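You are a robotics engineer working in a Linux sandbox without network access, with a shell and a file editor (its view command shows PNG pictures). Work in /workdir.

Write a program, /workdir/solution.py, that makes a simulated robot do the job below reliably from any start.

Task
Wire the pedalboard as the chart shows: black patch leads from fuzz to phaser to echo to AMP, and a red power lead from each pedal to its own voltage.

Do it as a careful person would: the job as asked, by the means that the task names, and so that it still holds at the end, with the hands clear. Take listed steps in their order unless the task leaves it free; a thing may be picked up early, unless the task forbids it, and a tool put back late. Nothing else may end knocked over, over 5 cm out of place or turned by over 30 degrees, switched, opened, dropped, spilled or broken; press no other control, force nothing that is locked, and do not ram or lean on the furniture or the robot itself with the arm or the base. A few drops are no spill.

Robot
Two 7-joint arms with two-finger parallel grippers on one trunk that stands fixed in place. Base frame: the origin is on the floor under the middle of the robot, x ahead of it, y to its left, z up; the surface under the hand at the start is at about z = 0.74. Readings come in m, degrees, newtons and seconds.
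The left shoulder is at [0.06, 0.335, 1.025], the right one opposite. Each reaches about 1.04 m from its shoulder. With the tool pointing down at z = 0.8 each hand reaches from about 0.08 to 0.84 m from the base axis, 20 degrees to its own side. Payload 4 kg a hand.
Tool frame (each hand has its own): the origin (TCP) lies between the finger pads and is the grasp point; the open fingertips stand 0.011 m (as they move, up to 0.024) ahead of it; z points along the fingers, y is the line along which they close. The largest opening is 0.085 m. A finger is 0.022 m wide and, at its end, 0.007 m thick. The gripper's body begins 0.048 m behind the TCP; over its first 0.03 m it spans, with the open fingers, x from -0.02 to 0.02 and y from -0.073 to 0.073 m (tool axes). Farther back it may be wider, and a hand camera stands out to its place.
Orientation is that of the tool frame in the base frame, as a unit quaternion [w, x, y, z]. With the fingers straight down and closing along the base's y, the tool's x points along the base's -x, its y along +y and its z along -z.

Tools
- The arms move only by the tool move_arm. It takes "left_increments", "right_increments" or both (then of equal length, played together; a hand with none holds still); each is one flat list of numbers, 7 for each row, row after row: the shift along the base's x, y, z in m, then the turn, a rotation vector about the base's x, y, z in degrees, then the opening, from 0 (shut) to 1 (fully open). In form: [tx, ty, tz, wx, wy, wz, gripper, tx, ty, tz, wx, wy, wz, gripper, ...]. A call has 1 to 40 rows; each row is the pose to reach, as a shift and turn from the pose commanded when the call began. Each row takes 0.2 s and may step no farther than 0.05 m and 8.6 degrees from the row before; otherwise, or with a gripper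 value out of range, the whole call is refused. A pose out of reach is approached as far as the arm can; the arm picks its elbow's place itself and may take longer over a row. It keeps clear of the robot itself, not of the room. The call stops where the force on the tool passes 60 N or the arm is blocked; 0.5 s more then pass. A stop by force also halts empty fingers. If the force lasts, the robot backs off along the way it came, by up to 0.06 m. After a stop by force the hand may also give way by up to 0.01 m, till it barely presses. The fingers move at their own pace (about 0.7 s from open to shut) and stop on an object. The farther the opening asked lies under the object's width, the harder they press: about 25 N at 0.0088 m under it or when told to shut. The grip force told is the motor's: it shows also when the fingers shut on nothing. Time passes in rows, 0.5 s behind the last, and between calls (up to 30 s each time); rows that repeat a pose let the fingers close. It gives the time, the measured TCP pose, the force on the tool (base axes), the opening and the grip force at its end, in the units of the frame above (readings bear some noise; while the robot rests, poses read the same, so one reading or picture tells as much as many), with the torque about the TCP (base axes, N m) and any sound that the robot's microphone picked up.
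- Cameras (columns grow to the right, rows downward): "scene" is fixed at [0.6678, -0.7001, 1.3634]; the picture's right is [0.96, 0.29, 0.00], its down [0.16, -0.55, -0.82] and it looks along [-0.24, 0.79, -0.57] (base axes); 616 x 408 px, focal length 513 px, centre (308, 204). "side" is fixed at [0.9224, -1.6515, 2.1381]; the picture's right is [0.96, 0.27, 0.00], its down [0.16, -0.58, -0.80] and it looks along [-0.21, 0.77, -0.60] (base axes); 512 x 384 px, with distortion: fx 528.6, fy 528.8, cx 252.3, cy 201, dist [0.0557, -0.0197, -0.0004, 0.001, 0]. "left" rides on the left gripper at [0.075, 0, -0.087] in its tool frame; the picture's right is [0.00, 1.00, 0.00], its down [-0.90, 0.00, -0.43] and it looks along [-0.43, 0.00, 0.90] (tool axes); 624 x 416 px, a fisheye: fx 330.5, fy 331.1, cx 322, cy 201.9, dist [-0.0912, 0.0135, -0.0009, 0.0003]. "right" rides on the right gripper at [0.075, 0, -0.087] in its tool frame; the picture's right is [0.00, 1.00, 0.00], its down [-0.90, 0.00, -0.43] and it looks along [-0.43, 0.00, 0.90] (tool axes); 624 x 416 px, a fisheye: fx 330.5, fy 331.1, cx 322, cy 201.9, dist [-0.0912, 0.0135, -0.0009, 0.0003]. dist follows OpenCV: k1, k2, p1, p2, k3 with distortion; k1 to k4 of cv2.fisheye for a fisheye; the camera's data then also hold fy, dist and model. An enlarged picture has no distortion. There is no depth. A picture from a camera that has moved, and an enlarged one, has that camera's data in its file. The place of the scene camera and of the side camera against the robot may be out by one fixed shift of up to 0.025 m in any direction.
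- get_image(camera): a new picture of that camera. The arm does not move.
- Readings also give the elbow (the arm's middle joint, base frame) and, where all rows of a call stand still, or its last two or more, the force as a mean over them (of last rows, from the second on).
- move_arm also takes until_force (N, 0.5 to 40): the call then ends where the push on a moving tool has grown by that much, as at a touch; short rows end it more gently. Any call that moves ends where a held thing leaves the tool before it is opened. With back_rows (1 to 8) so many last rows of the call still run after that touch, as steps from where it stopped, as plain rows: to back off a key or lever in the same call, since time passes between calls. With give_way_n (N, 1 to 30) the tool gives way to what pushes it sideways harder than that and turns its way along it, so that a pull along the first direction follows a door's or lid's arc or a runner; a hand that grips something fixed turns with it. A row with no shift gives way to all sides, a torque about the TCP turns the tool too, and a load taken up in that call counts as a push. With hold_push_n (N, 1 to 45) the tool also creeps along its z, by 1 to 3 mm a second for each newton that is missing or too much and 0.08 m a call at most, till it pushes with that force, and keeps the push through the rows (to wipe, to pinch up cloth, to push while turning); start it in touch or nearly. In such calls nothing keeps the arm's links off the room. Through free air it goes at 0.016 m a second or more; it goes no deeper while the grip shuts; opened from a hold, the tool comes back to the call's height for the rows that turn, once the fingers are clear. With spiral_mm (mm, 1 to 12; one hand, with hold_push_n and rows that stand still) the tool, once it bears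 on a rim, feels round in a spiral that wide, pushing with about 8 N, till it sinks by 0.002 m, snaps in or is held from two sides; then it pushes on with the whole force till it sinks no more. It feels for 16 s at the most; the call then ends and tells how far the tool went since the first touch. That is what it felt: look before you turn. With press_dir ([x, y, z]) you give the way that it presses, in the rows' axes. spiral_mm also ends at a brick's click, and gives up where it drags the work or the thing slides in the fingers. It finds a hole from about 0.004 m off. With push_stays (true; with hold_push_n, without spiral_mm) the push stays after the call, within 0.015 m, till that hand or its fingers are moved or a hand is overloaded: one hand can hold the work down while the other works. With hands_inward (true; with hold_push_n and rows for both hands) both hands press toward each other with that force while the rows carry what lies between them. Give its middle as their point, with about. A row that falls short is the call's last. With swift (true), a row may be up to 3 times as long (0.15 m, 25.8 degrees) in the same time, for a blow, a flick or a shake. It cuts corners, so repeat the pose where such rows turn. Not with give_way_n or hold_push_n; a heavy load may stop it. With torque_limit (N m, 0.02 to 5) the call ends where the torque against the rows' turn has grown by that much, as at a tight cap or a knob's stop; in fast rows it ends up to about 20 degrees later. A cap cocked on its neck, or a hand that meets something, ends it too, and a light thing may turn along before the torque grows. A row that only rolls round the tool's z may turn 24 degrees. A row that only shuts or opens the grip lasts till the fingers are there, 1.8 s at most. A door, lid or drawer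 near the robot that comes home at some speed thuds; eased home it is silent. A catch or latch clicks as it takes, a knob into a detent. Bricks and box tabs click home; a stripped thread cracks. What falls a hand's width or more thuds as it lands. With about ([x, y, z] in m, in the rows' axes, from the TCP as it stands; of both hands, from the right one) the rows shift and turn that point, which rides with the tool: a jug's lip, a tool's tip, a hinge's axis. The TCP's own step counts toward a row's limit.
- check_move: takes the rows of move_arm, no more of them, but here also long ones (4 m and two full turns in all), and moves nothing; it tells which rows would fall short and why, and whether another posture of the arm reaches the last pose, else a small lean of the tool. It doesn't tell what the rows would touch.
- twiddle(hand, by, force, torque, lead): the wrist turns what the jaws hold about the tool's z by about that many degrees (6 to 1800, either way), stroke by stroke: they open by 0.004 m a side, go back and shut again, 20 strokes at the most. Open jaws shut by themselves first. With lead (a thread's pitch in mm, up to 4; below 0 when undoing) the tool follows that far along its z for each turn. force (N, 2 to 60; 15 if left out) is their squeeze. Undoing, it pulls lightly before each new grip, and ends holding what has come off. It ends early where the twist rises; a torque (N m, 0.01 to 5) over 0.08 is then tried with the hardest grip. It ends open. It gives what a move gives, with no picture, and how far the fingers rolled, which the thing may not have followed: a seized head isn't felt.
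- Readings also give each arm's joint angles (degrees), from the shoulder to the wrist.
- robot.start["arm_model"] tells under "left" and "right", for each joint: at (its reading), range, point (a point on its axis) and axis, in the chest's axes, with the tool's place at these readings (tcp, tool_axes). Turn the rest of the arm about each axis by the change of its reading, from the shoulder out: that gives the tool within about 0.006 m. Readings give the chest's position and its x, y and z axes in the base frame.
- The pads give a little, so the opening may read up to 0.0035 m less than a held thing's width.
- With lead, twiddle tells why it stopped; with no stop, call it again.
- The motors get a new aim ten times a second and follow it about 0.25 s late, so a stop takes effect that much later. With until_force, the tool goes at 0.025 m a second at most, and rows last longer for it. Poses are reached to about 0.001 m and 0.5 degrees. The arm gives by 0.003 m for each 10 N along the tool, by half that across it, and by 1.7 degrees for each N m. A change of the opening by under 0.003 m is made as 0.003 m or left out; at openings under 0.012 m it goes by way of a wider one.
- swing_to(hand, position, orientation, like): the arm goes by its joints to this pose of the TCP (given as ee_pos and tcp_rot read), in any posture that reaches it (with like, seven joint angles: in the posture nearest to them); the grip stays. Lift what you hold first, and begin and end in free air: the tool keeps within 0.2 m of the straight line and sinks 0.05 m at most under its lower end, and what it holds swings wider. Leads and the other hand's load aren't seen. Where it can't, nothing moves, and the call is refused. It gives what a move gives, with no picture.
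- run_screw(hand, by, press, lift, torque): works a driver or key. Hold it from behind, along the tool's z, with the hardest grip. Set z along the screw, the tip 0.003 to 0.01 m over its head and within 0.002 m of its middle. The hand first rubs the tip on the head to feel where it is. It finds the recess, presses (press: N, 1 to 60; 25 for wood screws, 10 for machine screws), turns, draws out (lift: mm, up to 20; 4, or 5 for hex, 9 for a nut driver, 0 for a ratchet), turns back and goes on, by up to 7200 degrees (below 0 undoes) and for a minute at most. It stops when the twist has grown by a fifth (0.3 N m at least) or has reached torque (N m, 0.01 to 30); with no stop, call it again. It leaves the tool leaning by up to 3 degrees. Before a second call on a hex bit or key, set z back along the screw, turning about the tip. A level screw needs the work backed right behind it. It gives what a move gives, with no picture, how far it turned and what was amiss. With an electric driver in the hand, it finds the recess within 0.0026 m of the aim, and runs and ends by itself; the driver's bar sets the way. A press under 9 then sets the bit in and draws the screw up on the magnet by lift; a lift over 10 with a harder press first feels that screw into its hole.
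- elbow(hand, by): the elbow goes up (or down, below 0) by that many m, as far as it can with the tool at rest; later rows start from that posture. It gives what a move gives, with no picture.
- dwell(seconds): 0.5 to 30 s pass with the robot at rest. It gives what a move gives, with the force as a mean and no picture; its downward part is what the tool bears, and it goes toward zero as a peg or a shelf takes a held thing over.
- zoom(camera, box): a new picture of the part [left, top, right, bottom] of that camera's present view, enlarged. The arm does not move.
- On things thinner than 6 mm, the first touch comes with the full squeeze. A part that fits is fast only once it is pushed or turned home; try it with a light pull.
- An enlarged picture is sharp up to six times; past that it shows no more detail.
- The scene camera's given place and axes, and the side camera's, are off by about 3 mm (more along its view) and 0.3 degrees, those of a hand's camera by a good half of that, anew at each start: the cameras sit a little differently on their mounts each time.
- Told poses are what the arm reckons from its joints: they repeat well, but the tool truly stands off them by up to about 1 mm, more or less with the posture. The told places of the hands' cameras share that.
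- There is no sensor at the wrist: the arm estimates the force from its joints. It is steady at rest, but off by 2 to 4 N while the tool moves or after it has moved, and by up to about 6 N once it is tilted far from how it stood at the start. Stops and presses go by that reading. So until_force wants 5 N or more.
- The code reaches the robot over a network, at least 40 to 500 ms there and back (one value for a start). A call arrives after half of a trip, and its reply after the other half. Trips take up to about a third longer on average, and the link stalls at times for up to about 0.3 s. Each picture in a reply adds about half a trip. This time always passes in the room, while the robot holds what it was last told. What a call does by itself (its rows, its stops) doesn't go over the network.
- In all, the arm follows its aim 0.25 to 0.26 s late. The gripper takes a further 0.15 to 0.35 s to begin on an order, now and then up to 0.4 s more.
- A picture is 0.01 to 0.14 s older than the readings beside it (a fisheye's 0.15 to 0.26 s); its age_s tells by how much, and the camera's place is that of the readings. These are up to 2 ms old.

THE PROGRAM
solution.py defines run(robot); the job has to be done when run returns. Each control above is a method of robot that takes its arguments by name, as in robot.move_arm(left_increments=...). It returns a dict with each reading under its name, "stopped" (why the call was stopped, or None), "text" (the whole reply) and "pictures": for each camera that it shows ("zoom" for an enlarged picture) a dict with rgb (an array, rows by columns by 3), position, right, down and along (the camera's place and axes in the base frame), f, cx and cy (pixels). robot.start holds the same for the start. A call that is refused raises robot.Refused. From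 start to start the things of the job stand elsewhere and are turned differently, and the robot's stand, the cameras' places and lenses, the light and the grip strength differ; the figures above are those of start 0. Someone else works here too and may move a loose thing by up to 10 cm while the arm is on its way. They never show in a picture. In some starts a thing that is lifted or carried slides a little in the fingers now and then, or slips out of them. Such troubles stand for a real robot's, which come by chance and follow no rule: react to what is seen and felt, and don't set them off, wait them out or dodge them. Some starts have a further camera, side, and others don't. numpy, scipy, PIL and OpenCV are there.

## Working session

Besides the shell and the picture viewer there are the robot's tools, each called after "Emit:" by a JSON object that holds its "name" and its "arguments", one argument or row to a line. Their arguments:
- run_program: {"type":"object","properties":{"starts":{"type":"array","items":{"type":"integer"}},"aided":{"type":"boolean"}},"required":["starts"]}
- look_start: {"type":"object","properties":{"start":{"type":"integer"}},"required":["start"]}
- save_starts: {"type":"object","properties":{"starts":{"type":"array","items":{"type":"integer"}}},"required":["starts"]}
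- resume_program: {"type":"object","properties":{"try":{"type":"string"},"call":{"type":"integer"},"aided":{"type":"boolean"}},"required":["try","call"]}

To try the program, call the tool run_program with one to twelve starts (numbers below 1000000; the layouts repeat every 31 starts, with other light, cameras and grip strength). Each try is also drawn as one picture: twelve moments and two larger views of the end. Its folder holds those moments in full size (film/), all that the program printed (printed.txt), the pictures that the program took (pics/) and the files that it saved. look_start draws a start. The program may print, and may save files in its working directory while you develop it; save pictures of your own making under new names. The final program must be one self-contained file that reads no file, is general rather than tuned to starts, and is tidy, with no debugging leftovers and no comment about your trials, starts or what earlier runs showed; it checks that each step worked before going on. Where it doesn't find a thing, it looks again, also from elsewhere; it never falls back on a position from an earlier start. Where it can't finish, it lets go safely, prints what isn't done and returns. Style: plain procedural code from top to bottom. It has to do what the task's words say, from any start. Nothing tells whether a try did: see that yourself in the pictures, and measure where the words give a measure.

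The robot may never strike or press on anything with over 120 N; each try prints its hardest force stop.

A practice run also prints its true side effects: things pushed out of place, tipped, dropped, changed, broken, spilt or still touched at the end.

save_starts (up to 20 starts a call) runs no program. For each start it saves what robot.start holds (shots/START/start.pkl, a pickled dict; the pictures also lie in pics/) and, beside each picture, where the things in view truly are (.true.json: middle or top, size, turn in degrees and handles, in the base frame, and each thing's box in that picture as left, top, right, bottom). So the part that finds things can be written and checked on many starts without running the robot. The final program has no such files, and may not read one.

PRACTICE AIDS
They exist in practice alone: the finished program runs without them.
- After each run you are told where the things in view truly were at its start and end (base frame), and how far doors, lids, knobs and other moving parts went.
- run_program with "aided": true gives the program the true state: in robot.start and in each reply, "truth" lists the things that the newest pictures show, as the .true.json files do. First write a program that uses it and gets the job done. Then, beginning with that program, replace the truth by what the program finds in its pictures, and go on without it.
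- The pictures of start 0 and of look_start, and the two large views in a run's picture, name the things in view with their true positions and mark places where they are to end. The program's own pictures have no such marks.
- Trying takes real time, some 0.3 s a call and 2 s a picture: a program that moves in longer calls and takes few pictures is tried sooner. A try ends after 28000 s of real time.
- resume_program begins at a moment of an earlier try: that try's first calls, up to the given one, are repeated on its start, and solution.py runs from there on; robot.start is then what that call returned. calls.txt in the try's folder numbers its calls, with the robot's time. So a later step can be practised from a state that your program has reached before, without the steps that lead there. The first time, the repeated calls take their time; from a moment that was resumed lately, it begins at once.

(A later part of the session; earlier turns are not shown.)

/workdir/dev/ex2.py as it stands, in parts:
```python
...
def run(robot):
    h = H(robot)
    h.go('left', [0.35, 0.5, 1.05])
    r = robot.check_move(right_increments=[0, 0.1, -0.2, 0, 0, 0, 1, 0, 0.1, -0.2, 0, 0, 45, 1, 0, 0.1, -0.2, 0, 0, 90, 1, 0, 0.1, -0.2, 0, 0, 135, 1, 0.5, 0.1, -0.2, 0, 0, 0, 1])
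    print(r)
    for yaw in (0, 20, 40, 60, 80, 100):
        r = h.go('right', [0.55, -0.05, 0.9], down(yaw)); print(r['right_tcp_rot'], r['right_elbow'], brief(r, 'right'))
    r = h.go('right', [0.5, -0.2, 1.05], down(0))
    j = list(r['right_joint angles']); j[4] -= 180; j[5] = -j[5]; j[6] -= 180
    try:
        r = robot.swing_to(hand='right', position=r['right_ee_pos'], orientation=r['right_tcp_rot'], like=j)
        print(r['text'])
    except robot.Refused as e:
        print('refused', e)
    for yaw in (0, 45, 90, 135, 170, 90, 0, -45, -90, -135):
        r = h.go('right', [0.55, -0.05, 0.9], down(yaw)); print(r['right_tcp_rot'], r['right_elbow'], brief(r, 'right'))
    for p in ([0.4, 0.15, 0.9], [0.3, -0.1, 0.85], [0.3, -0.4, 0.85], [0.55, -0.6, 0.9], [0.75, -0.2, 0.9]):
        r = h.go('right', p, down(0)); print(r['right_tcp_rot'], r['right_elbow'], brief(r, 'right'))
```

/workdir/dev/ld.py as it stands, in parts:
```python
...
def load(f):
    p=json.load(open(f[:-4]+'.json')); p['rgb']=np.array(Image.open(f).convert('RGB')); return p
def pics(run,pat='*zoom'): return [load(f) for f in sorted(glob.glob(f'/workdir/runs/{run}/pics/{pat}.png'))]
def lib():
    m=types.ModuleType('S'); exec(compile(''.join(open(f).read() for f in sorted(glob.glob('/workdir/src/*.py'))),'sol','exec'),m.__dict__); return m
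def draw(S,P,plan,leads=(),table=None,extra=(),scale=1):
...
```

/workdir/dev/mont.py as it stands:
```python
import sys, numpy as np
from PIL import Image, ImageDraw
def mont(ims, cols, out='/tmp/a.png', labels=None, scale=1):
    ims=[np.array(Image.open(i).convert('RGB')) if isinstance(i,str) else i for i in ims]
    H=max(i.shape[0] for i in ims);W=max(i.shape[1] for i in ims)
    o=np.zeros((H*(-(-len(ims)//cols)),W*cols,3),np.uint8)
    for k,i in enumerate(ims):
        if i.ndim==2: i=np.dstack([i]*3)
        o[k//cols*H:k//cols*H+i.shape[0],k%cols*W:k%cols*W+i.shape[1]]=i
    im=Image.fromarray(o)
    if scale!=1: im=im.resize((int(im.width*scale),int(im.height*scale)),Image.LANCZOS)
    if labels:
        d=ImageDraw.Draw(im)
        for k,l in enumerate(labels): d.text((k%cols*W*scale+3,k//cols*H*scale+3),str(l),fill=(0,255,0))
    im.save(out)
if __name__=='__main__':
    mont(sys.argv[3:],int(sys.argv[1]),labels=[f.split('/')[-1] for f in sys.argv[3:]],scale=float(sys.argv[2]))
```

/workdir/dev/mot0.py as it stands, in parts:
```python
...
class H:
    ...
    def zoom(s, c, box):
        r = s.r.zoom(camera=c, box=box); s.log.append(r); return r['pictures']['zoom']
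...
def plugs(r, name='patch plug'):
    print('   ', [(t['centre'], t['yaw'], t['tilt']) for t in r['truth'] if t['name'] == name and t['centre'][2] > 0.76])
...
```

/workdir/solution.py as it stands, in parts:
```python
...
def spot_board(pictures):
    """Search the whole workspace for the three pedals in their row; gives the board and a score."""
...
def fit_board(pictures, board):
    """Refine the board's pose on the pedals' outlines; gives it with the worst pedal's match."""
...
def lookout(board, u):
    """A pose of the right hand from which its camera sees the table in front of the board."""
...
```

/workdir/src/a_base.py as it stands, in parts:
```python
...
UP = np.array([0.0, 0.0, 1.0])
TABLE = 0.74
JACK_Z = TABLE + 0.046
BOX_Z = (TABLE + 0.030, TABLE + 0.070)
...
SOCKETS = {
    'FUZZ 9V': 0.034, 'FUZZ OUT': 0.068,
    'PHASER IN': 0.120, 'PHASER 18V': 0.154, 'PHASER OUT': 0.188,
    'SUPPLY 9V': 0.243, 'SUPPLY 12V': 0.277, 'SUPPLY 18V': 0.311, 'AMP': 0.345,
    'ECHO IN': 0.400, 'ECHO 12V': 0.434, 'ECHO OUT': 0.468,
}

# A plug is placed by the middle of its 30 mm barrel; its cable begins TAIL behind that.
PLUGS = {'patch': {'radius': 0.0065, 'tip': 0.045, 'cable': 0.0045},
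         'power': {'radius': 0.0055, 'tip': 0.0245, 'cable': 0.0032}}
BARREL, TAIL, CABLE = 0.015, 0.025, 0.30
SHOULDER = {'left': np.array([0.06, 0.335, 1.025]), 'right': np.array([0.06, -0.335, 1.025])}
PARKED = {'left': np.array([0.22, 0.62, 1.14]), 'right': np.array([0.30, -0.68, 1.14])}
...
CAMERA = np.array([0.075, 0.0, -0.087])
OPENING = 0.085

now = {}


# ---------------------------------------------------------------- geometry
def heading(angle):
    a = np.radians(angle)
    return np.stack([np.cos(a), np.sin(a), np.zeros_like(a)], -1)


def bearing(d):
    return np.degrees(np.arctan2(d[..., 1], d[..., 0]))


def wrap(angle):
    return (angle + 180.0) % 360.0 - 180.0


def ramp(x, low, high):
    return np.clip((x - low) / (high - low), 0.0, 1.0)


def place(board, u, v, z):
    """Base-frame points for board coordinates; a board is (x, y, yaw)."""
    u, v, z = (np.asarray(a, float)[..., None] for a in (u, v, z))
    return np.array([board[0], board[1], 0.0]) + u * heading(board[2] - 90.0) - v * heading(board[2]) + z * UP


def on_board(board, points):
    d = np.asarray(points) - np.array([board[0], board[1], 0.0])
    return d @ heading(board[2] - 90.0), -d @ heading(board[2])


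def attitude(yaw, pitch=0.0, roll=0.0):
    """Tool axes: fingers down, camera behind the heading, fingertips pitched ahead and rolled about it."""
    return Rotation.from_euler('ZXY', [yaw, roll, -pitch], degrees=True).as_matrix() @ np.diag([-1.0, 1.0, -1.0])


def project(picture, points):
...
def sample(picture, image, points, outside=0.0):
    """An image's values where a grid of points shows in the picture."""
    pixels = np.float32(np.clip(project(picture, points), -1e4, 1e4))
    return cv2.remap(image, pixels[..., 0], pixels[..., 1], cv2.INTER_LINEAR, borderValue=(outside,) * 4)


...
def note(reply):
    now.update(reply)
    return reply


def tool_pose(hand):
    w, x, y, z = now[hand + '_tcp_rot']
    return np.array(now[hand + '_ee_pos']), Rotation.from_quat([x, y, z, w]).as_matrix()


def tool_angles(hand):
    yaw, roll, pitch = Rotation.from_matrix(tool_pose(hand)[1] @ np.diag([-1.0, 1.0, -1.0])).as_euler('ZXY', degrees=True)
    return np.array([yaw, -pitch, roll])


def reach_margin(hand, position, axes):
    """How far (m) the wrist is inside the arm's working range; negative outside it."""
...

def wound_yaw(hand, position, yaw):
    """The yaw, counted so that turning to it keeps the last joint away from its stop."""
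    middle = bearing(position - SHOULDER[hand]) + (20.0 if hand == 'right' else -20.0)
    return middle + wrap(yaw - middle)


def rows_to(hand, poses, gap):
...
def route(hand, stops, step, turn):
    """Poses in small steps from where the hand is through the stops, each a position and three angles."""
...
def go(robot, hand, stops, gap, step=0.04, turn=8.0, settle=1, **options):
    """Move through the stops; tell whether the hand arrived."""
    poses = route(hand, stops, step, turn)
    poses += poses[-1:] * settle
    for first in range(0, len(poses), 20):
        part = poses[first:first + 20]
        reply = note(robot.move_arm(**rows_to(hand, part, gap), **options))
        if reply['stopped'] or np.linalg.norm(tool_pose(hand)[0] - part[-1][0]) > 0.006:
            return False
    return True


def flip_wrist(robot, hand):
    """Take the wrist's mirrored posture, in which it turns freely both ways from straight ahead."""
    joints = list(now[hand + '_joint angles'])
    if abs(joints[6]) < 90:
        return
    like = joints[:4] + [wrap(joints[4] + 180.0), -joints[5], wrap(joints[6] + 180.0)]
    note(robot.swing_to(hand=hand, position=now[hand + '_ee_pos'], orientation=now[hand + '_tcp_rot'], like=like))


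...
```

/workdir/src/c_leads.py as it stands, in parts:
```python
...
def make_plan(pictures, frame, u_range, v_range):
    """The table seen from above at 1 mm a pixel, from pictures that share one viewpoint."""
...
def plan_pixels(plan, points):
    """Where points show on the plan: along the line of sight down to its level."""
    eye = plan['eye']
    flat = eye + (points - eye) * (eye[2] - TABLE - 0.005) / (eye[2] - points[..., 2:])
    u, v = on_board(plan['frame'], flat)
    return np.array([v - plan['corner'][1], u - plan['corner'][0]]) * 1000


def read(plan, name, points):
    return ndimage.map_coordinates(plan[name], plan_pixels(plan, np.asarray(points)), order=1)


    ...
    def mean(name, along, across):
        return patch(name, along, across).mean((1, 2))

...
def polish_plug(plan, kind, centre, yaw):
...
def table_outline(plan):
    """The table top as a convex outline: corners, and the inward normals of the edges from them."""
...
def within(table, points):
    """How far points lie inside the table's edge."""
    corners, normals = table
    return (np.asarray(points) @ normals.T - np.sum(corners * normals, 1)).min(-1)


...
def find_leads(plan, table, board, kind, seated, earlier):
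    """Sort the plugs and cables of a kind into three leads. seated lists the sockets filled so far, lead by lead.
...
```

View /tmp/a.png

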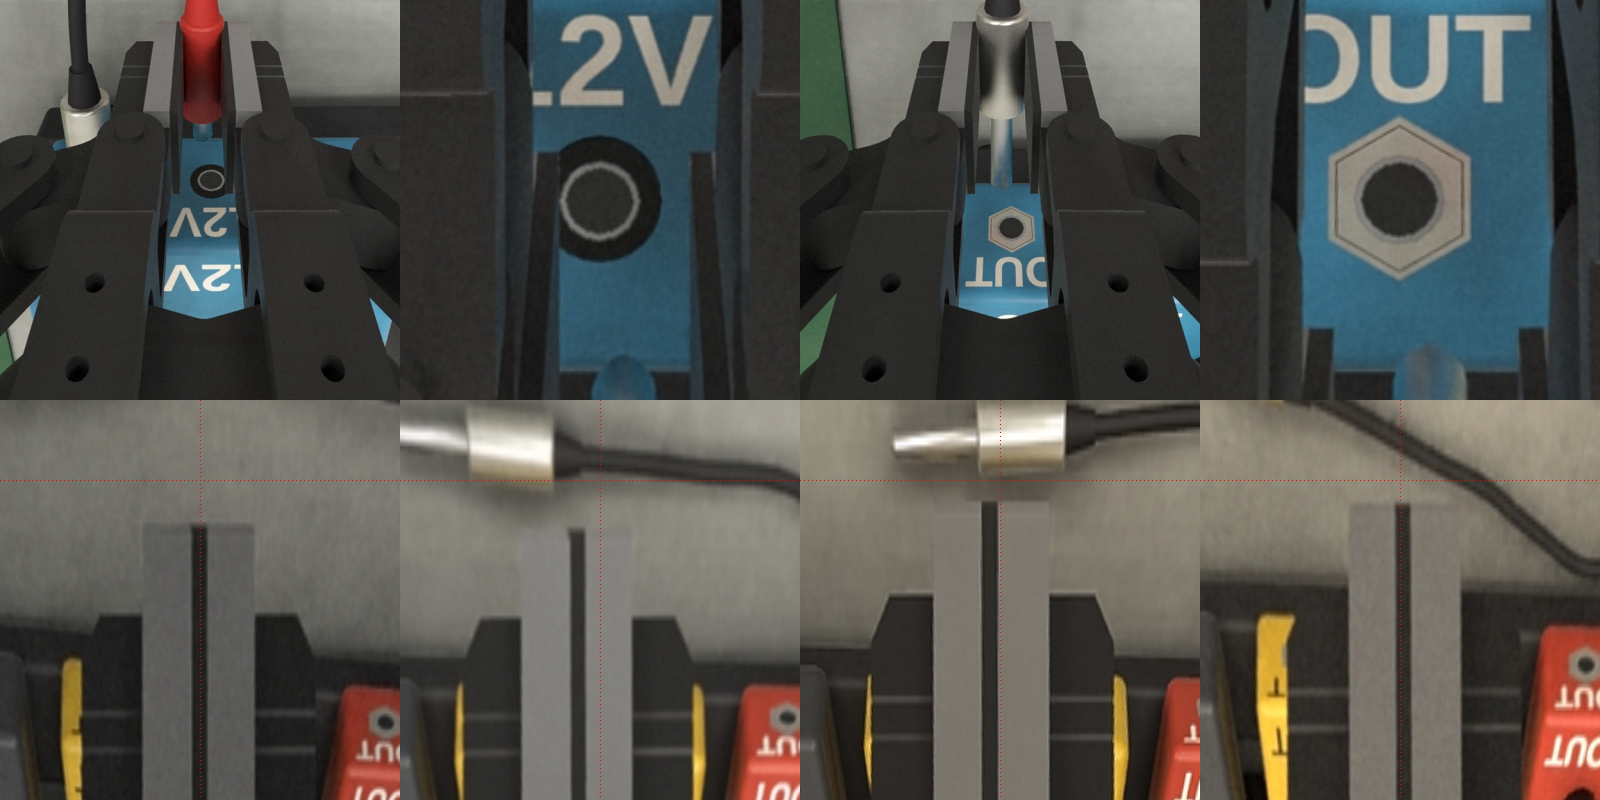

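```bash
cd /workdir; python3 - <<'E'
s=open('src/a_base.py').read()
a=s.index("def flip_wrist")
s=s[:a]+'''def nudge(robot, hand, shift, gap, rows=1, **options):
    """Shift the aim from where it was last commanded, as is needed in contact."""
    flat = [float(x) for k in range(1, rows + 1) for x in (*(shift * k / rows), 0, 0, 0, gap / OPENING)]
    return note(getattr(robot, 'move_arm')(**{hand + '_increments': flat}, **options))


def can_follow(robot, hand, stops):
    poses = route(hand, stops, 0.12, 35.0)[:40]
    reply = robot.check_move(**rows_to(hand, poses, 0.03))
    if 'fall short' in reply['text']: log('check_move', reply['text'][:400])  #D
    return 'fall short' not in reply['text']


def flip_wrist(robot, hand):
    """Take the wrist's mirrored posture, in which it turns freely both ways from straight ahead."""
    outward = tool_pose(hand)[0] - SHOULDER[hand]
    raised = SHOULDER[hand] + 0.40 * heading(bearing(outward)) + 0.13 * UP
    go(robot, hand, [(raised, (0, 0, 0))], 0.0, settle=0)
    side = np.sign(SHOULDER[hand][1])
    for x, y, swivel in ((0.46, 0.20, -55), (0.50, 0.22, -65), (0.44, 0.14, -45), (0.42, 0.24, -80)):
        pose = dict(hand=hand, position=[x, side * y, 1.15], orientation=[0, 0, 1, 0])
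        for postures in (['mirrored'], ['plain', 'mirrored']):
            try:
                for posture in postures:
                    wrist = [-157, -90, -35] if posture == 'mirrored' else [23, 90, 145]
                    note(robot.swing_to(like=[-20, 25, swivel, 70] + wrist, **pose))
            except robot.Refused as e:
                log('swing refused', hand, x, postures, e)  #D
                continue
            if now[hand + '_joint angles'][5] < 0:
                return True
    return False


def mount(hand, picture):
    """A hand camera's place and axes in its tool frame."""
    position, axes = tool_pose(hand)
    found = {axis: np.asarray(picture[axis]) @ axes for axis in ('right', 'down', 'along')}
    return dict(picture, position=(picture['position'] - position) @ axes, fix=np.zeros(3), **found)


def zoom_on(robot, hand, points):
    """An enlarged picture of the part of the hand camera's view that holds the points."""
    position, axes = tool_pose(hand)
    lens = lenses[hand]
    pixels = project(lens, (np.asarray(points) - position) @ axes)
    size = np.array(lens['rgb'].shape[1::-1])
    side = np.clip(np.ptp(pixels, axis=0).max(), 110, size.min())
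    corner = np.clip((pixels.min(0) + pixels.max(0) - side) / 2, 0, size - side)
    picture = note(robot.zoom(camera=hand, box=[int(x) for x in (*corner, *(corner + side))]))['pictures']['zoom']
    return keep(dict(picture, position=picture['position'] + axes @ lens['fix']), hand)  #D
    return dict(picture, position=picture['position'] + axes @ lens['fix'])


def true_camera(robot, hand):
    """Correct the camera's place by where it sees the slit between the shut fingers."""
    position, axes = tool_pose(hand)
    z, y = np.mgrid[-0.03:0.03:0.0001, -0.012:0.012:0.0001]
    grid = position + np.dstack([np.full_like(z, 0.011), y, z]) @ axes.T
    picture = zoom_on(robot, hand, grid[::599, ::239].reshape(-1, 3))
    across = ndimage.gaussian_filter1d(sample(picture, np.float32(picture['rgb']).mean(2), grid)[280:440].mean(0), 4)
    slit = (np.minimum(np.roll(across, 22), np.roll(across, -22)) - across)[70:170]
    if slit.max() > 0.2 * across.max():
        lenses[hand]['fix'][1] -= y[0, 70 + slit.argmax()]
    log('camera', hand, lenses[hand]['fix'], slit.max() / across.max())  #D

'''
s=s.replace("now = {}\n","now = {}\nlenses = {}\n").replace("getattr(robot, 'move_arm')","robot.move_arm").replace("except robot.Refused as e:","except robot.Refused:").replace("postures, e)","postures)")
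s=s.replace("""        if reply['stopped'] or np.linalg.norm(tool_pose(hand)[0] - part[-1][0]) > 0.006:
""","""        if reply['stopped'] or np.linalg.norm(tool_pose(hand)[0] - part[-1][0]) > 0.006:
            log('go failed', hand, part[-1], tool_pose(hand)[0], now[hand + '_joint angles'], brief(reply))  #D
""")
open('src/a_base.py','w').write(s)
E
cat > src/d_plan.py <<'E'

# ---------------------------------------------------------------- choosing a grip

def plug_line(plug, start, end):
    return plug['centre'] + np.arange(start, end, 0.001)[:, None] * heading(plug['yaw'])


def map_room(plan, leads):
    """Add to the plan how far each place is from the nearest cable or plug."""
    taken = np.uint8(np.maximum(plan['patch'], plan['power']) > 0.45)

    def paint(points, width, value):
        cv2.polylines(taken, [np.int32(np.round(plan_pixels(plan, points)[::-1].T))], False, value, width)

    def beneath(points):
        return points * [1, 1, 0] + (TABLE + 0.005) * UP

    hanging = [lead['path'][k:k + 2] for lead in leads if lead['path'] is not None
               for k in np.flatnonzero(lead['path'][:-1, 2] > TABLE + 0.009)]
    for piece in hanging:
        paint(piece, 9, 0)
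    for piece in hanging:
        paint(beneath(piece), 4, 1)
    for plug in (end for lead in leads for end in lead['ends'] if end and end['kind'] == 'patch' and 'socket' not in end):
        paint(beneath(plug_line(plug, -0.010, 0.011)), 11, 1)
        paint(beneath(plug_line(plug, 0.015, 0.043)), 5, 1)
    plan['room'] = np.float32(ndimage.distance_transform_edt(taken == 0) / 1000)


def room_at(plan, points):
    return read(plan, 'room', points * [1, 1, 0] + (TABLE + 0.005) * UP)


def finger_room(plan, position, axes, gap):
    """How far the nearest cable or plug is from the middle of either fingertip."""
    x, y = np.meshgrid(np.linspace(-0.009, 0.009, 5), [-gap / 2 - 0.0035, gap / 2 + 0.0035])
    return room_at(plan, position + np.c_[x.ravel(), y.ravel(), np.full(10, FINGERTIP)] @ axes.T).min()


def hand_shape(gap):
    """Points on the outside of the gripper and its camera, in the tool frame."""
    z = np.linspace(FINGERTIP, -0.1, 22)
    levels = [-0.1, -0.068, -0.027, -0.013, FINGERTIP]
    x = np.interp(z, levels, [0.042, 0.022, 0.016, 0.012, 0.011])
    y = np.interp(z, levels, [0.045, 0.067, gap / 2 + 0.032, gap / 2 + 0.014, gap / 2 + 0.007])
    camera = [(a, b, c) for a, c in ((0.098, -0.072), (0.075, -0.082), (0.055, -0.09)) for b in (-0.025, 0, 0.025)]
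    return np.vstack([np.c_[a * x, b * y, z] for a in (-1, 1) for b in (-1, 0, 1)] + [camera])


def board_room(job, position, axes, gap):
    """How far the hand, coming down from above, stays from the board, its knobs and the seated plugs."""
    solids = [(-0.03, 0.498, -0.12, 0.011, BOX_Z[0]), (-0.016, 0.484, -0.1, 0.0, BOX_Z[1]),
              (-0.005, 0.473, -0.1, -0.02, BOX_Z[1] + 0.017), (-0.1, 0.6, -0.4, -0.11, 1.06)]
    solids += [(SOCKETS[s] - 0.007, SOCKETS[s] + 0.007, 0.0, 0.042, JACK_Z + 0.007) for s in filled(job)]
    points = position + hand_shape(gap) @ axes.T
    u, v = on_board(job['board'], points)
    u0, u1, v0, v1, top = np.array(solids).T[..., None]
    return np.max([u0 - u, u - u1, v0 - v, v - v1, points[:, 2] - top], axis=0).min()


def filled(job):
    return [socket for kind in PLUGS for sockets in job['seated'][kind] for socket in sockets]


def grip_pose(point, angles, gap, ahead, floor):
    """Where the TCP stands to take a thing lying along the yaw, with the fingertips that far above the table."""
    axes = attitude(*angles)
    lowest = min((axes @ (x, y, FINGERTIP))[2] for x in (-0.011, 0.011) for y in (-gap / 2 - 0.007, gap / 2 + 0.007))
    upward = -attitude(angles[0], 0.0, angles[2])[:, 2]
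    position = point + ahead * heading(angles[0])
    return position + upward * (TABLE + floor - lowest - position[2]) / upward[2]


def holding(held, centre, angles):
    """The stop at which a point held in the tool frame comes to a place."""
    return centre - attitude(*angles) @ held, tuple(angles)


def worst_reach(hand, stops):
    """The smallest reach margin along a way, also counting the room left in the wrist's last joint."""
    margin = np.inf
    for (start, first), (end, last) in zip(stops, stops[1:]):
        first, last = (np.array([wound_yaw(hand, p, a[0]), *a[1:]]) for p, a in ((start, first), (end, last)))
        for t in np.linspace(0, 1, 2 + int(np.linalg.norm(end - start) / 0.05)):
            position, angles = start + t * (end - start), first + t * (last - first)
            twist = abs(angles[0] - wound_yaw(hand, position, angles[0] * 0 + bearing(position - SHOULDER[hand]))
                        - (20.0 if hand == 'right' else -20.0))
            margin = min(margin, reach_margin(hand, position, attitude(*angles)), 0.002 * (172.0 - twist))
            if margin < 0:
                return margin
    return margin


def socket_stop(board, grip, depth, rise=0.0):
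    """The stop at which the held plug's tip is that deep in its socket."""
    centre = place(board, SOCKETS[grip['socket']], PLUGS[grip['kind']]['tip'] - depth, JACK_Z + rise)
    return holding(grip['held'], centre, (board[2], grip['angles'][1], grip['lean']))


def take_grip(grip, point, yaw):
    """The grip, set on a point of a lead that runs along the yaw."""
    angles = (yaw, *grip['angles'][1:])
    position = grip_pose(point, angles, grip['gap'], grip['ahead'], grip['floor'])
    return dict(grip, angles=angles, position=position, held=(point - position) @ attitude(*angles))


def grip_stops(grip):
    return [(grip['position'] + HOVER * UP, grip['angles']), (grip['position'], grip['angles'])]


def carry_stops(board, grip):
    return [(grip['position'] + (JACK_Z + CARRY - TABLE - 0.006) * UP, grip['angles']),
            socket_stop(board, grip, -STAND_OFF, CARRY), socket_stop(board, grip, -STAND_OFF)]


def plugging_grips(job, plan, plug, socket):
    """The ways to take a plug so that it can go straight into the socket, each with a cost."""
    shape, grips = PLUGS[plug['kind']], []
    gap = 2 * shape['radius'] + 0.011
    for pitch in (15, 8, 22, 0, 29, -6):
        for roll in (0, -5, 5):
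            for back in (0.0, 0.005):
                front = FINGERTIP * np.sin(np.radians(pitch)) + 0.011 * np.cos(np.radians(pitch))
                grip = take_grip({'kind': plug['kind'], 'plug': plug, 'socket': socket, 'gap': gap, 'angles': (0, pitch, roll),
                                  'ahead': BARREL - 0.004 - front - back, 'floor': 0.0007}, plug['centre'], plug['yaw'])
                axes = attitude(*grip['angles'])
                room = finger_room(plan, grip['position'], axes, gap)
                if room < 0.004 or board_room(job, grip['position'], axes, gap) < 0.003:
                    continue
                cost = 0.06 * abs(pitch - 15) + 0.3 * abs(roll) + 150 * back + 3 * ramp(room, 0.007, 0.004)
                for hand in SHOULDER:
                    for lean in (0, -12, 12):
                        option = dict(grip, hand=hand, lean=lean)
                        home = socket_stop(job['board'], option, shape['tip'] - BARREL + 0.008)
                        margin = worst_reach(hand, grip_stops(option) + carry_stops(job['board'], option) + [home])
                        if margin > 0.004:
                            extra = 0.1 * abs(lean) + 2.5 * ramp(margin, 0.035, 0.004) + (1.5 if hand == 'left' else 0)
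                            grips.append(dict(option, cost=cost + extra))
                        if margin > 0.03:
                            break
    return grips


def turning(path):
    return wrap(np.diff(bearing(np.diff(path, axis=0)))).sum()


def mate_risk(job, lead, end, socket):
    """How likely plugging one end of a loose lead into the socket leaves the other end badly placed."""
    plug, mate = lead['ends'][end], lead['ends'][1 - end]
    if mate is None:
        return 6.0
    bend = turning(lead['path'] if end else lead['path'][::-1]) + wrap(job['board'][2] - plug['yaw'])
    span = np.linalg.norm(mate['centre'] - 0.055 * heading(mate['yaw']) - place(job['board'], SOCKETS[socket], 0.07, TABLE))
    near_edge = ramp(within(job['table'], mate['centre']), 0.06, 0.0)
    near_board = ramp(on_board(job['board'], mate['centre'])[1], 0.075, 0.05)
    return 2.0 * ramp(abs(bend), 120, 270) + 25 * max(0.0, span - 0.17) + 1.0 * near_edge + 2.0 * near_board


def lead_points(lead, end):
    """Places to take hold of a lead near one end: point, yaw toward that end, way on to the barrel, thickness."""
    plug, points = lead['ends'][end], []
    kind = next(e for e in lead['ends'] if e)['kind']
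    if plug:
        spots = [(-0.004, 2 * PLUGS[kind]['radius']), (-0.012, 2 * PLUGS[kind]['radius'])] + [(0.03, 0.0063)] * (kind == 'patch')
        points = [(plug['centre'] + s * heading(plug['yaw']), plug['yaw'], -s, width) for s, width in spots]
    path = lead['path'] if end == 0 else lead['path'][::-1]
    for k in range(3, len(path) - 3, 2):
        rest = TAIL + 0.005 * k
        if path[k, 2] < TABLE + 0.006 and abs(turning(path[k - 3:k + 4])) < 50 and rest < 0.24:
            points.append((path[k] * [1, 1, 0] + (TABLE + 0.002) * UP, bearing(path[k - 2] - path[k + 2]), rest, PLUGS[kind]['cable']))
    return points


def shifting_grips(job, plan, lead, end):
    """The ways to take hold of a lead so as to lay one of its plugs somewhere better, each with a cost."""
    grips = []
    for point, yaw, rest, width in lead_points(lead, end):
        if within(job['table'], point) < 0.006:
            continue
        thick, gap = width > 0.01, width + 0.010
        for turn in (0, 180):
            for pitch, roll in ((0, 0), (15, 0), (-15, 0), (30, 0)) + ((0, 9), (0, -9), (0, 15), (0, -15)) * thick:
                ahead = -FINGERTIP * np.sin(np.radians(pitch))
                grip = take_grip({'gap': gap, 'angles': (0, pitch, roll), 'ahead': ahead, 'width': width, 'rest': rest, 'yaw': yaw,
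                                  'point': point, 'floor': 0.0005 if thick and not roll else -0.0007}, point, yaw + turn)
                axes = attitude(*grip['angles'])
                room = finger_room(plan, grip['position'], axes, gap)
                if room < 0.003 or board_room(job, grip['position'], axes, gap) < 0.003:
                    continue
                cost = 25 * abs(rest) + 0.03 * abs(pitch) + 0.08 * abs(roll) + 0.002 * turn + 3 * ramp(room, 0.007, 0.003)
                for hand in SHOULDER:
                    margin = worst_reach(hand, grip_stops(grip))
                    if margin > 0.004:
                        grips.append(dict(grip, hand=hand, cost=cost + 1.5 * ramp(margin, 0.03, 0.004) + (0.7 if hand == 'left' else 0)))
    return sorted(grips, key=lambda grip: grip['cost'])


def lay_stops(job, plan, grip, anchor):
    """The stops that lay the gripped plug on a free part of the table, within reach of its cable's anchor."""
    board = job['board']
    u, v, turn = (g.ravel() for g in np.meshgrid(np.arange(0.04, 0.56, 0.015), np.arange(0.09, 0.25, 0.015), np.arange(-120, 121, 20)))
    centres, yaws = place(board, u, v, grip['point'][2]), grip['yaw'] + turn
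    points = centres - grip['rest'] * heading(yaws)
    along, across = (g.reshape(-1, 1, 1) for g in np.meshgrid((-0.03, -0.015, 0.0, 0.015, 0.035), (-0.012, 0.0, 0.012)))
    bed = centres + along * heading(yaws) + across * heading(yaws + 90.0)
    shift = points - grip['point']
    distance = np.linalg.norm(shift, axis=1)
    cost = 8 * ramp(room_at(plan, bed).min(0), 0.02, 0.0) + 8 * ramp(within(job['table'], bed).min(0), 0.05, 0.0)
    cost += 8 * ramp(np.minimum(on_board(board, bed)[1].min(0), on_board(board, points)[1]), 0.09, 0.05)
    cost += 8 * ramp(within(job['table'], points), 0.03, 0.0) + 3 * ramp(room_at(plan, points), 0.012, 0.0)
    cost += 15 * distance + 0.015 * abs(turn) + 6 * ramp(distance, 0.05, 0.02)
    cost += (10 + 300 * max(grip['rest'] - 0.03, 0)) * np.maximum(shift @ heading(grip['yaw']), 0)
    cost += 5 * ramp(np.linalg.norm((centres - SHOULDER['right'])[:, :2], axis=1), 0.30, 0.22)
    cost += 3 * ramp(abs(wrap(yaws - board[2])), 110, 170)
    if anchor is not None:
        cost += 300 * np.maximum(np.linalg.norm(points - 0.03 * heading(yaws) - anchor, axis=1) - (CABLE - 0.05 - grip['rest']), 0)
    lift = (0.05 + (0.5 * grip['rest'] if grip['hanging'] else 0.0)) * UP
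    for i in np.argsort(cost)[:400]:
        angles = (grip['angles'][0] + turn[i], *grip['angles'][1:])
        goal = holding(grip['held'], points[i] + 0.002 * UP, angles)[0]
        stops = [(grip['position'] + lift, grip['angles']), (goal + lift, angles), (goal, angles)]
        if board_room(job, goal, attitude(*angles), grip['gap']) > 0.004 and worst_reach(grip['hand'], stops) > 0.008:
            log('lay', np.round([u[i], v[i], turn[i], cost[i]], 3))  #D
            return stops
    return None

E
cat > src/e_act.py <<'E'

# ---------------------------------------------------------------- handling a plug

def take_turn(robot, job, hand):
    """Have only this hand over the table."""
    if job['working'] == hand:
        return
    if job['working']:
        other = job['working']
        go(robot, other, [ready(job['board'], other), (PARKED[other], (job['board'][2], 0, 0))], 0.0, settle=0)
    go(robot, hand, [ready(job['board'], hand)], 0.0)
    job['working'] = hand


def ready(board, hand):
    return lookout(board, 0.28) if hand == 'right' else (place(board, 0.08, 0.17, 1.03), (board[2], 0, 0))


def rise(robot, hand, gap):
    position = tool_pose(hand)[0]
    go(robot, hand, [(position * [1, 1, 0] + max(position[2], TABLE + 0.12) * UP, tool_angles(hand))], gap, step=0.03, settle=0)


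def holds(hand, width):
    return -0.0036 < now[hand + '_finger_gap'] - width < 0.0016 and now[hand + '_finger_gap'] > 0.0008


def close_look(robot, hand, plug):
    """The plug as seen from just above, or None if it is no longer there."""
    frame = (*plug['centre'][:2], plug['yaw'] + 90.0)
    picture = zoom_on(robot, hand, place(frame, [-0.06, -0.06, 0.06, 0.06], [-0.045, 0.045] * 2, TABLE))
    plan = make_plan([picture], frame, (-0.065, 0.065), (-0.05, 0.05))
    seen = polish_plug(plan, plug['kind'], plug['centre'], plug['yaw'])
    log('close look', np.round((seen['centre'] - plug['centre']) @ attitude(plug['yaw']) * 1000, 1), round(wrap(seen['yaw'] - plug['yaw']), 1), round(seen['score'], 2), round(plug['score'], 2))  #D
    mark('close', plug=plug, seen=seen)  #D
    return seen if seen['score'] > 0.4 else None


def pinch(robot, grip, width):
    """Come down from the hover, shut the fingers and tell whether they hold something that wide."""
    hand, low = grip['hand'], (grip['position'], grip['angles'])
    if go(robot, hand, [(low[0] + 0.018 * UP, low[1])], grip['gap'], step=0.02):
        go(robot, hand, [low], grip['gap'], step=0.004, until_force=9.0)
        error = tool_pose(hand)[0] - low[0]
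        log('down', np.round(error * 1000, 1), now[hand + '_force'], now['stopped'])  #D
        if error[2] < 0.0018:
            nudge(robot, hand, np.zeros(3), 0.0, rows=3)
            log('gap', now[hand + '_finger_gap'], now[hand + '_grasp_force'], now[hand + '_force'])  #D
            if holds(hand, width):
                return True
            nudge(robot, hand, np.zeros(3), grip['gap'], rows=3)
    rise(robot, hand, grip['gap'])
    return False


def find_socket(robot, hand, board, kind, socket):
    """The board, shifted so that the socket is where the camera sees it between the fingers; None if unseen."""
    cell, half, search = 0.0002, (26 if kind == 'patch' else 23), 45
    z, u = np.mgrid[half + search:-half - search - 1:-1, -half - search:half + search + 1] * cell
    grid = place(board, SOCKETS[socket] + u, 0.0, JACK_Z + z)
    picture = zoom_on(robot, hand, place(board, SOCKETS[socket] + np.array([-0.02, 0.02] * 2), [-0.02, -0.02, 0.075, 0.075], JACK_Z))
    radius = np.hypot(*np.mgrid[-half:half + 1, -half:half + 1]) * cell
    pattern = radius > 0.0038 if kind == 'patch' else abs(radius - 0.00375) < 0.0003
    face = sample(picture, np.float32(picture['rgb']).mean(2), grid)
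    match = cv2.matchTemplate(face, cv2.GaussianBlur(np.float32(pattern), (0, 0), 1.5), cv2.TM_CCOEFF_NORMED)
    row, column = np.unravel_index(match.argmax(), match.shape)
    eye = picture['position']
    sight = grid[row + half, column + half] - eye
    shift = eye + sight * (JACK_Z - eye[2]) / sight[2] - place(board, SOCKETS[socket], 0.0, JACK_Z)
    log('socket', socket, round(float(match.max()), 2), np.round(np.array(on_board((0, 0, board[2]), shift)) * 1000, 1))  #D
    mark('socket', board=board, socket=socket, kind=kind)  #D
    return board + [shift[0], shift[1], 0.0] if match.max() > (0.75 if kind == 'patch' else 0.55) else None


def push_in(robot, board, grip):
    """Push the plug along its socket in small steps. Gives whether it snapped home, and how deep it is."""
    hand, inward = grip['hand'], heading(board[2])
    full = PLUGS[grip['kind']]['tip'] - BARREL
    mouth = socket_stop(board, grip, 0.0)[0]
    go(robot, hand, [socket_stop(board, grip, -0.004)], 0.0, step=0.01)
    idle = np.array(now[hand + '_force'])
    aim = depth = (tool_pose(hand)[0] - mouth) @ inward
    home = False
    while not home and depth < full + 0.006 and aim < full + 0.022:
        step = 0.007 if aim < -0.002 or 0.004 < depth < full - 0.014 else 0.0025
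        reply = nudge(robot, hand, step * inward, 0.0, rows=int(step / 0.003) + 1)
        aim += step
        depth, push = (tool_pose(hand)[0] - mouth) @ inward, (idle - now[hand + '_force']) @ inward
        home = 'snap' in reply['text']
        log('   push aim %.1f depth %.1f F %.1f' % (aim * 1000, depth * 1000, push), np.round((now[hand + '_force'] - idle) @ attitude(board[2]), 1)[1:], now[hand + '_finger_gap'], brief(reply))  #D
        if reply['stopped'] or push > (13.0 if depth < 0.002 and grip['kind'] == 'patch' else 27.0):
            break
    home = 'snap' in nudge(robot, hand, (depth - aim) * inward, 0.0)['text'] or home
    return home, depth


def connect(robot, job, grip):
    """Take the plug, carry it to its socket and push it home; else put it back. Tells whether it is home."""
    hand, kind, board = grip['hand'], grip['kind'], job['board']
    width = 2 * PLUGS[kind]['radius']
    if not go(robot, hand, grip_stops(grip)[:1], grip['gap']):
        return False
    plug = close_look(robot, hand, grip['plug'])
    if plug is None:
        return False
    grip = take_grip(grip, plug['centre'], plug['yaw'])
    if not pinch(robot, grip, width):
        return False
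    position, axes = tool_pose(hand)
    grip['held'] = (plug['centre'] - position) @ axes * [1, 0, 1]
    way = carry_stops(board, grip)
    arrived = go(robot, hand, way[:2], 0.0, step=0.02, turn=6.0, settle=0)
    arrived = arrived and holds(hand, width) and go(robot, hand, way[2:], 0.0, step=0.015)
    log('carried', arrived, now[hand + '_finger_gap'], now[hand + '_force'], now[hand + '_joint angles'])  #D
    for attempt in range(2 if arrived else 0):
        seen = find_socket(robot, hand, board, kind, grip['socket'])
        if seen is None or not holds(hand, width):
            break
        board = seen
        home, depth = push_in(robot, board, grip)
        if home:
            nudge(robot, hand, np.zeros(3), width + 0.009, rows=3)
            rise(robot, hand, width + 0.009)
            return True
        go(robot, hand, [socket_stop(board, grip, -STAND_OFF)], 0.0, step=0.005, until_force=12.0)
    if now[hand + '_finger_gap'] > 0.002:
        go(robot, hand, way[1::-1] + [(grip['position'] + 0.015 * UP, grip['angles'])], 0.0, step=0.02, turn=6.0, settle=0)
        set_down(robot, hand, (grip['position'] + 0.001 * UP, grip['angles']), grip['gap'])
    rise(robot, hand, grip['gap'])
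    return False


def set_down(robot, hand, stop, gap):
    go(robot, hand, [stop], 0.0, step=0.004, settle=0, until_force=8.0)
    nudge(robot, hand, np.zeros(3), gap, rows=3)


def shift_lead(robot, grip, stops):
    """Take hold of a lead and lay it down at the last of the stops."""
    hand = grip['hand']
    if not go(robot, hand, grip_stops(grip)[:1], grip['gap']) or not pinch(robot, grip, grip['width']):
        return False
    go(robot, hand, stops[:-1] + [(stops[-1][0] + 0.015 * UP, stops[-1][1])], 0.0, step=0.015, turn=5.0, settle=0)
    set_down(robot, hand, stops[-1], grip['gap'])
    rise(robot, hand, grip['gap'])
    return True


# ---------------------------------------------------------------- the job

def survey(robot, job):
    """Look down on the table; update the board's pose and give the plan, or None if the board isn't found."""
    for attempt in range(4):
        take_turn(robot, job, 'right')
        board = job['board']
        go(robot, 'right', [lookout(board, 0.28 + 0.02 * attempt)], 0.0)
        pictures = [zoom_on(robot, 'right', place(board, [a, a, b, b], [-0.07, 0.31] * 2, TABLE)) for a, b in ((-0.09, 0.3), (0.22, 0.61))]
        fitted, match = fit_board(pictures, board)
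        log('survey', np.round(fitted, 4), round(match, 2), now['clock'])  #D
        if match > 0.22:
            job['board'] = fitted
            if np.hypot(*(fitted - board)[:2]) < 0.03:
                mark('survey', board=fitted, seated=job['seated'], earlier=job['earlier'], table=job['table'])  #D
                return make_plan(pictures, fitted, (-0.1, 0.64), (-0.03, 0.34))
        else:
            spotted, score = spot_board([note(robot.get_image(camera=c))['pictures'][c] for c in ('scene', 'right')])
            job['board'] = spotted if score > 2.0 else board
    return None


def next_step(robot, job, kind, index):
    """Look, then bring a connection one step on: plug in one end, or lay a plug where it can be taken."""
    plan = survey(robot, job)
    if plan is None:
        return
    job['table'] = job['table'] or table_outline(plan)
    found = {k: find_leads(plan, job['table'], job['board'], k, job['seated'][k], job['earlier'][k]) for k in PLUGS}
    for k, (leads, _) in found.items():
        job['earlier'][k] = [np.array([e['centre'] for e in lead['ends']]) for lead in leads
                             if all(e and 'socket' not in e for e in lead['ends'])]
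    map_room(plan, found['patch'][0] + found['power'][0])
    leads, lead_margin = found[kind]
    log('leads', [(round(l['cost'], 1), [e and (e.get('socket') or (*np.int32(np.array(on_board(job['board'], e['centre'])) * 1000).tolist(), int(wrap(e['yaw'] - job['board'][2])), round(float(e['score']), 2))) for e in l['ends']]) for l in leads], round(lead_margin, 1))  #D
    done = job['seated'][kind][index]
    sockets = [socket for socket in WIRING[kind][index] if socket not in done]
    if done:
        ends = [(lead, 1) for lead in leads if lead['ends'][0] and lead['ends'][0].get('socket') == done[0]]
    else:
        ends = [(lead, end) for lead in leads if lead['ends'][0] and 'socket' not in lead['ends'][0] for end in (0, 1)]
    grips = []
    for lead, end in ends:
        plug = lead['ends'][end]
        for socket in sockets if plug and within(job['table'], plug['centre']) > 0.0 else ():
            risk = 0.0 if done else mate_risk(job, lead, end, socket) + 6 * on_board(job['board'], plug['centre'])[1]
            risk += 2.5 * failures(job, plug['centre'])
            grips += [dict(g, cost=g['cost'] + risk) for g in plugging_grips(job, plan, plug, socket)]
    for grip in sorted(grips, key=lambda g: g['cost'])[:8]:
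        if failures(job, grip['plug']['centre']) >= 2:
            break
        take_turn(robot, job, grip['hand'])
        home = socket_stop(job['board'], grip, PLUGS[kind]['tip'] - BARREL + 0.006)
        log('try', grip['hand'], grip['socket'], np.int32(np.array(on_board(job['board'], grip['plug']['centre'])) * 1000), grip['angles'][1:], grip['lean'], round(grip['cost'], 1))  #D
        if can_follow(robot, grip['hand'], grip_stops(grip) + carry_stops(job['board'], grip) + [home]):
            if connect(robot, job, grip):
                done.append(grip['socket'])
                log('SEATED', grip['socket'], now['clock'])  #D
            else:
                job['failed'].append(grip['plug']['centre'])
                log('FAILED', grip['socket'], now['clock'])  #D
            return
    options = []
    for lead, end in ends:
        other = lead['ends'][1 - end]
        anchor = other['centre'] - 0.05 * heading(other['yaw']) if other and 'socket' in other else None
        options += [(dict(g, cost=g['cost'] + 2 * failures(job, g['point']), hanging=lead['ends'][end] is None), anchor)
                    for g in shifting_grips(job, plan, lead, end)]
    for grip, anchor in sorted(options, key=lambda option: option[0]['cost'])[:12]:
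        stops = lay_stops(job, plan, grip, anchor)
        if stops:
            take_turn(robot, job, grip['hand'])
            log('SHIFT', grip['hand'], np.int32(np.array(on_board(job['board'], grip['point'])) * 1000), np.round(grip['angles']), grip['rest'], round(grip['cost'], 1))  #D
            if can_follow(robot, grip['hand'], grip_stops(grip) + stops):
                if not shift_lead(robot, grip, stops):
                    job['failed'].append(grip['point'])
                return


def failures(job, point):
    return sum(np.linalg.norm(point - earlier) < 0.012 for earlier in job['failed'])


def run(robot):
    note(robot.start)
    for hand in SHOULDER:
        lenses[hand] = mount(hand, robot.start['pictures'][hand])
    board, score = spot_board([robot.start['pictures'][camera] for camera in ('scene', 'left', 'right')])
    job = {'board': board, 'table': None, 'working': None, 'failed': [],
           'seated': {kind: [[], [], []] for kind in WIRING}, 'earlier': {kind: [] for kind in WIRING}}
    for hand in ('left', 'right'):
        flip_wrist(robot, hand)
        true_camera(robot, hand)
        if hand == 'left':
            go(robot, hand, [(PARKED[hand], (board[2], 0, 0))], 0.0, settle=0)
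    for kind, connections in WIRING.items():
        for index in range(len(connections)):
            for attempt in range(7):
                if len(job['seated'][kind][index]) < 2:
                    next_step(robot, job, kind, index)
    survey(robot, job)
    missing = [socket for socket in SOCKETS if socket not in filled(job)]
    print('Not connected: ' + ', '.join(missing) if missing else 'All six leads are connected.')
E
python3 - <<'E'
s=open('src/a_base.py').read()
s=s.replace("""
# A plug is""","""WIRING = {
    'patch': (('FUZZ OUT', 'PHASER IN'), ('PHASER OUT', 'ECHO IN'), ('ECHO OUT', 'AMP')),
    'power': (('FUZZ 9V', 'SUPPLY 9V'), ('PHASER 18V', 'SUPPLY 18V'), ('ECHO 12V', 'SUPPLY 12V')),
}

# A plug is""",1).replace("OPENING = 0.085\n","OPENING, FINGERTIP = 0.085, 0.024\nHOVER, CARRY, STAND_OFF = 0.065, 0.024, 0.017\n")
s=s.replace('''def wound_yaw(hand, position, yaw):
    """The yaw, counted so that turning to it keeps the last joint away from its stop."""
    middle = bearing(position - SHOULDER[hand]) + (20.0 if hand == 'right' else -20.0)
''','''def middle_yaw(hand, position):
    return bearing(position - SHOULDER[hand]) + (20.0 if hand == 'right' else -20.0)


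def wound_yaw(hand, position, yaw):
    """The yaw, counted so that turning to it keeps the last joint away from its stop."""
    middle = middle_yaw(hand, position)
''')
open('src/a_base.py','w').write(s)
s=open('src/d_plan.py').read()
a=s.index("            twist = abs("); b=s.index("            margin = min(margin, reach")
s=s[:a]+"            twist = abs(angles[0] - middle_yaw(hand, position))\n"+s[b:]
open('src/d_plan.py','w').write(s)
E
cat > dev/debug.py <<'E'

import pickle, copy, traceback, time
_marks = []; _n = [0]; _kept = []
np.set_printoptions(suppress=True, precision=4, linewidth=200, legacy='1.25')
def log(*a):
    with open('log.txt', 'a') as f: print('[%d]' % _n[0], *a, file=f)
def brief(r):
    return [l[:300] for l in r['text'].split('\n') if l and not any(l.startswith(k) for k in ('left_', 'right_', 'chest', 'clock', 'left j', 'right j'))]
def keep(p, hand):
    _kept.append(dict({k: v for k, v in p.items() if k != 'rgb'}, call=_n[0], hand=hand, tool=tool_pose(hand), gap=now[hand + '_finger_gap'], truth=now.get('truth'))); return p
def mark(tag, **k):
    _marks.append(dict(copy.deepcopy(k), tag=tag, call=_n[0], pics=_kept[-2:] if tag == 'survey' else _kept[-1:]))
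    pickle.dump(dict(marks=_marks, kept=_kept, fix={h: lenses[h]['fix'] for h in lenses}), open('marks.pkl', 'wb'))
class _Count:
    def __init__(s, r): s.r = r; s.start = r.start; s.Refused = r.Refused
    def __getattr__(s, name):
        def f(**k):
            _n[0] += 1
            r = getattr(s.r, name)(**k)
            extra = [l for l in brief(r) if 'snap' not in l] if name in ('move_arm', 'swing_to') else None
            if extra: log('   !', extra)
            return r
        return f
_run = run
def run(robot):
    try: _run(_Count(robot))
    except Exception:
        log(traceback.format_exc()); print(traceback.format_exc()[-600:])
    t = open('log.txt').read(); print('seated', t.count('SEATED'), 'failed', t.count('FAILED'), 'shifts', t.count('SHIFT'), 'cpu', int(time.process_time()))
E
cat > dev/build.sh <<'E'
#!/bin/bash
# build.sh [final]
cd /workdir
if [ "$1" = final ]; then cat src/*.py | grep -v '#D$' > solution.py; else cat src/*.py dev/debug.py > solution.py; fi
python3 -m py_compile solution.py && wc -l solution.py
E
chmod +x dev/build.sh; dev/build.sh
python3 - <<'E'
s=open('/workdir/dev/ld.py').read()
s=s.replace("m=types.ModuleType('S');","m=types.ModuleType('S'); m.log=lambda *a:None; m.mark=lambda *a,**k:None;")
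open('/workdir/dev/ld.py','w').write(s)
E
cat > dev/t9.py <<'E'
from ld import *
import time
S=lib(); S.log=print
for st in (0,5,7,21):
    r=f'010_start{st}'; P=pics(r); b=np.array(json.load(open(f'../runs/{r}/truth0.38.json'))['board'])
    plan=S.make_plan(P[:2],b,(-0.1,0.64),(-0.03,0.34)); tab=S.table_outline(plan)
    job=dict(board=b,table=tab,seated={k:[[],[],[]] for k in S.WIRING})
    L={k:S.find_leads(plan,tab,b,k,[],[])[0] for k in S.PLUGS}; S.map_room(plan,L['patch']+L['power'])
    for k,so in (('patch','FUZZ OUT'),('power','ECHO 12V')):
      t=time.time();o=[]
      for l in L[k]:
        for e in (0,1):
            g=sorted(S.plugging_grips(job,plan,l['ends'][e],so),key=lambda g:g['cost'])
            o.append((np.int32(np.array(S.on_board(b,l['ends'][e]['centre']))*1000).tolist(),round(float(S.mate_risk(job,l,e,so)),1),g and (g[0]['hand'],g[0]['angles'][1:],g[0]['lean'],round(float(g[0]['cost']),1))))
      print(st,k,o,round(time.time()-t,1))
    t=time.time();g=S.shifting_grips(job,plan,L['patch'][2],0); print(len(g),time.time()-t); S.lay_stops(job,plan,dict(g[0],hanging=False),None);print(time.time()-t)
E
cd dev; python3 t9.py
```

```text
1049 solution.pyTraceback (most recent call last):
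  File "/workdir/dev/t9.py", line 13, in <module>
    g=sorted(S.plugging_grips(job,plan,l['ends'][e],so),key=lambda g:g['cost'])
             ~~~~~~~~~~~~~~~~^^^^^^^^^^^^^^^^^^^^^^^^^^
  File "sol", line 660, in plugging_grips
TypeError: 'NoneType' object is not subscriptable
```

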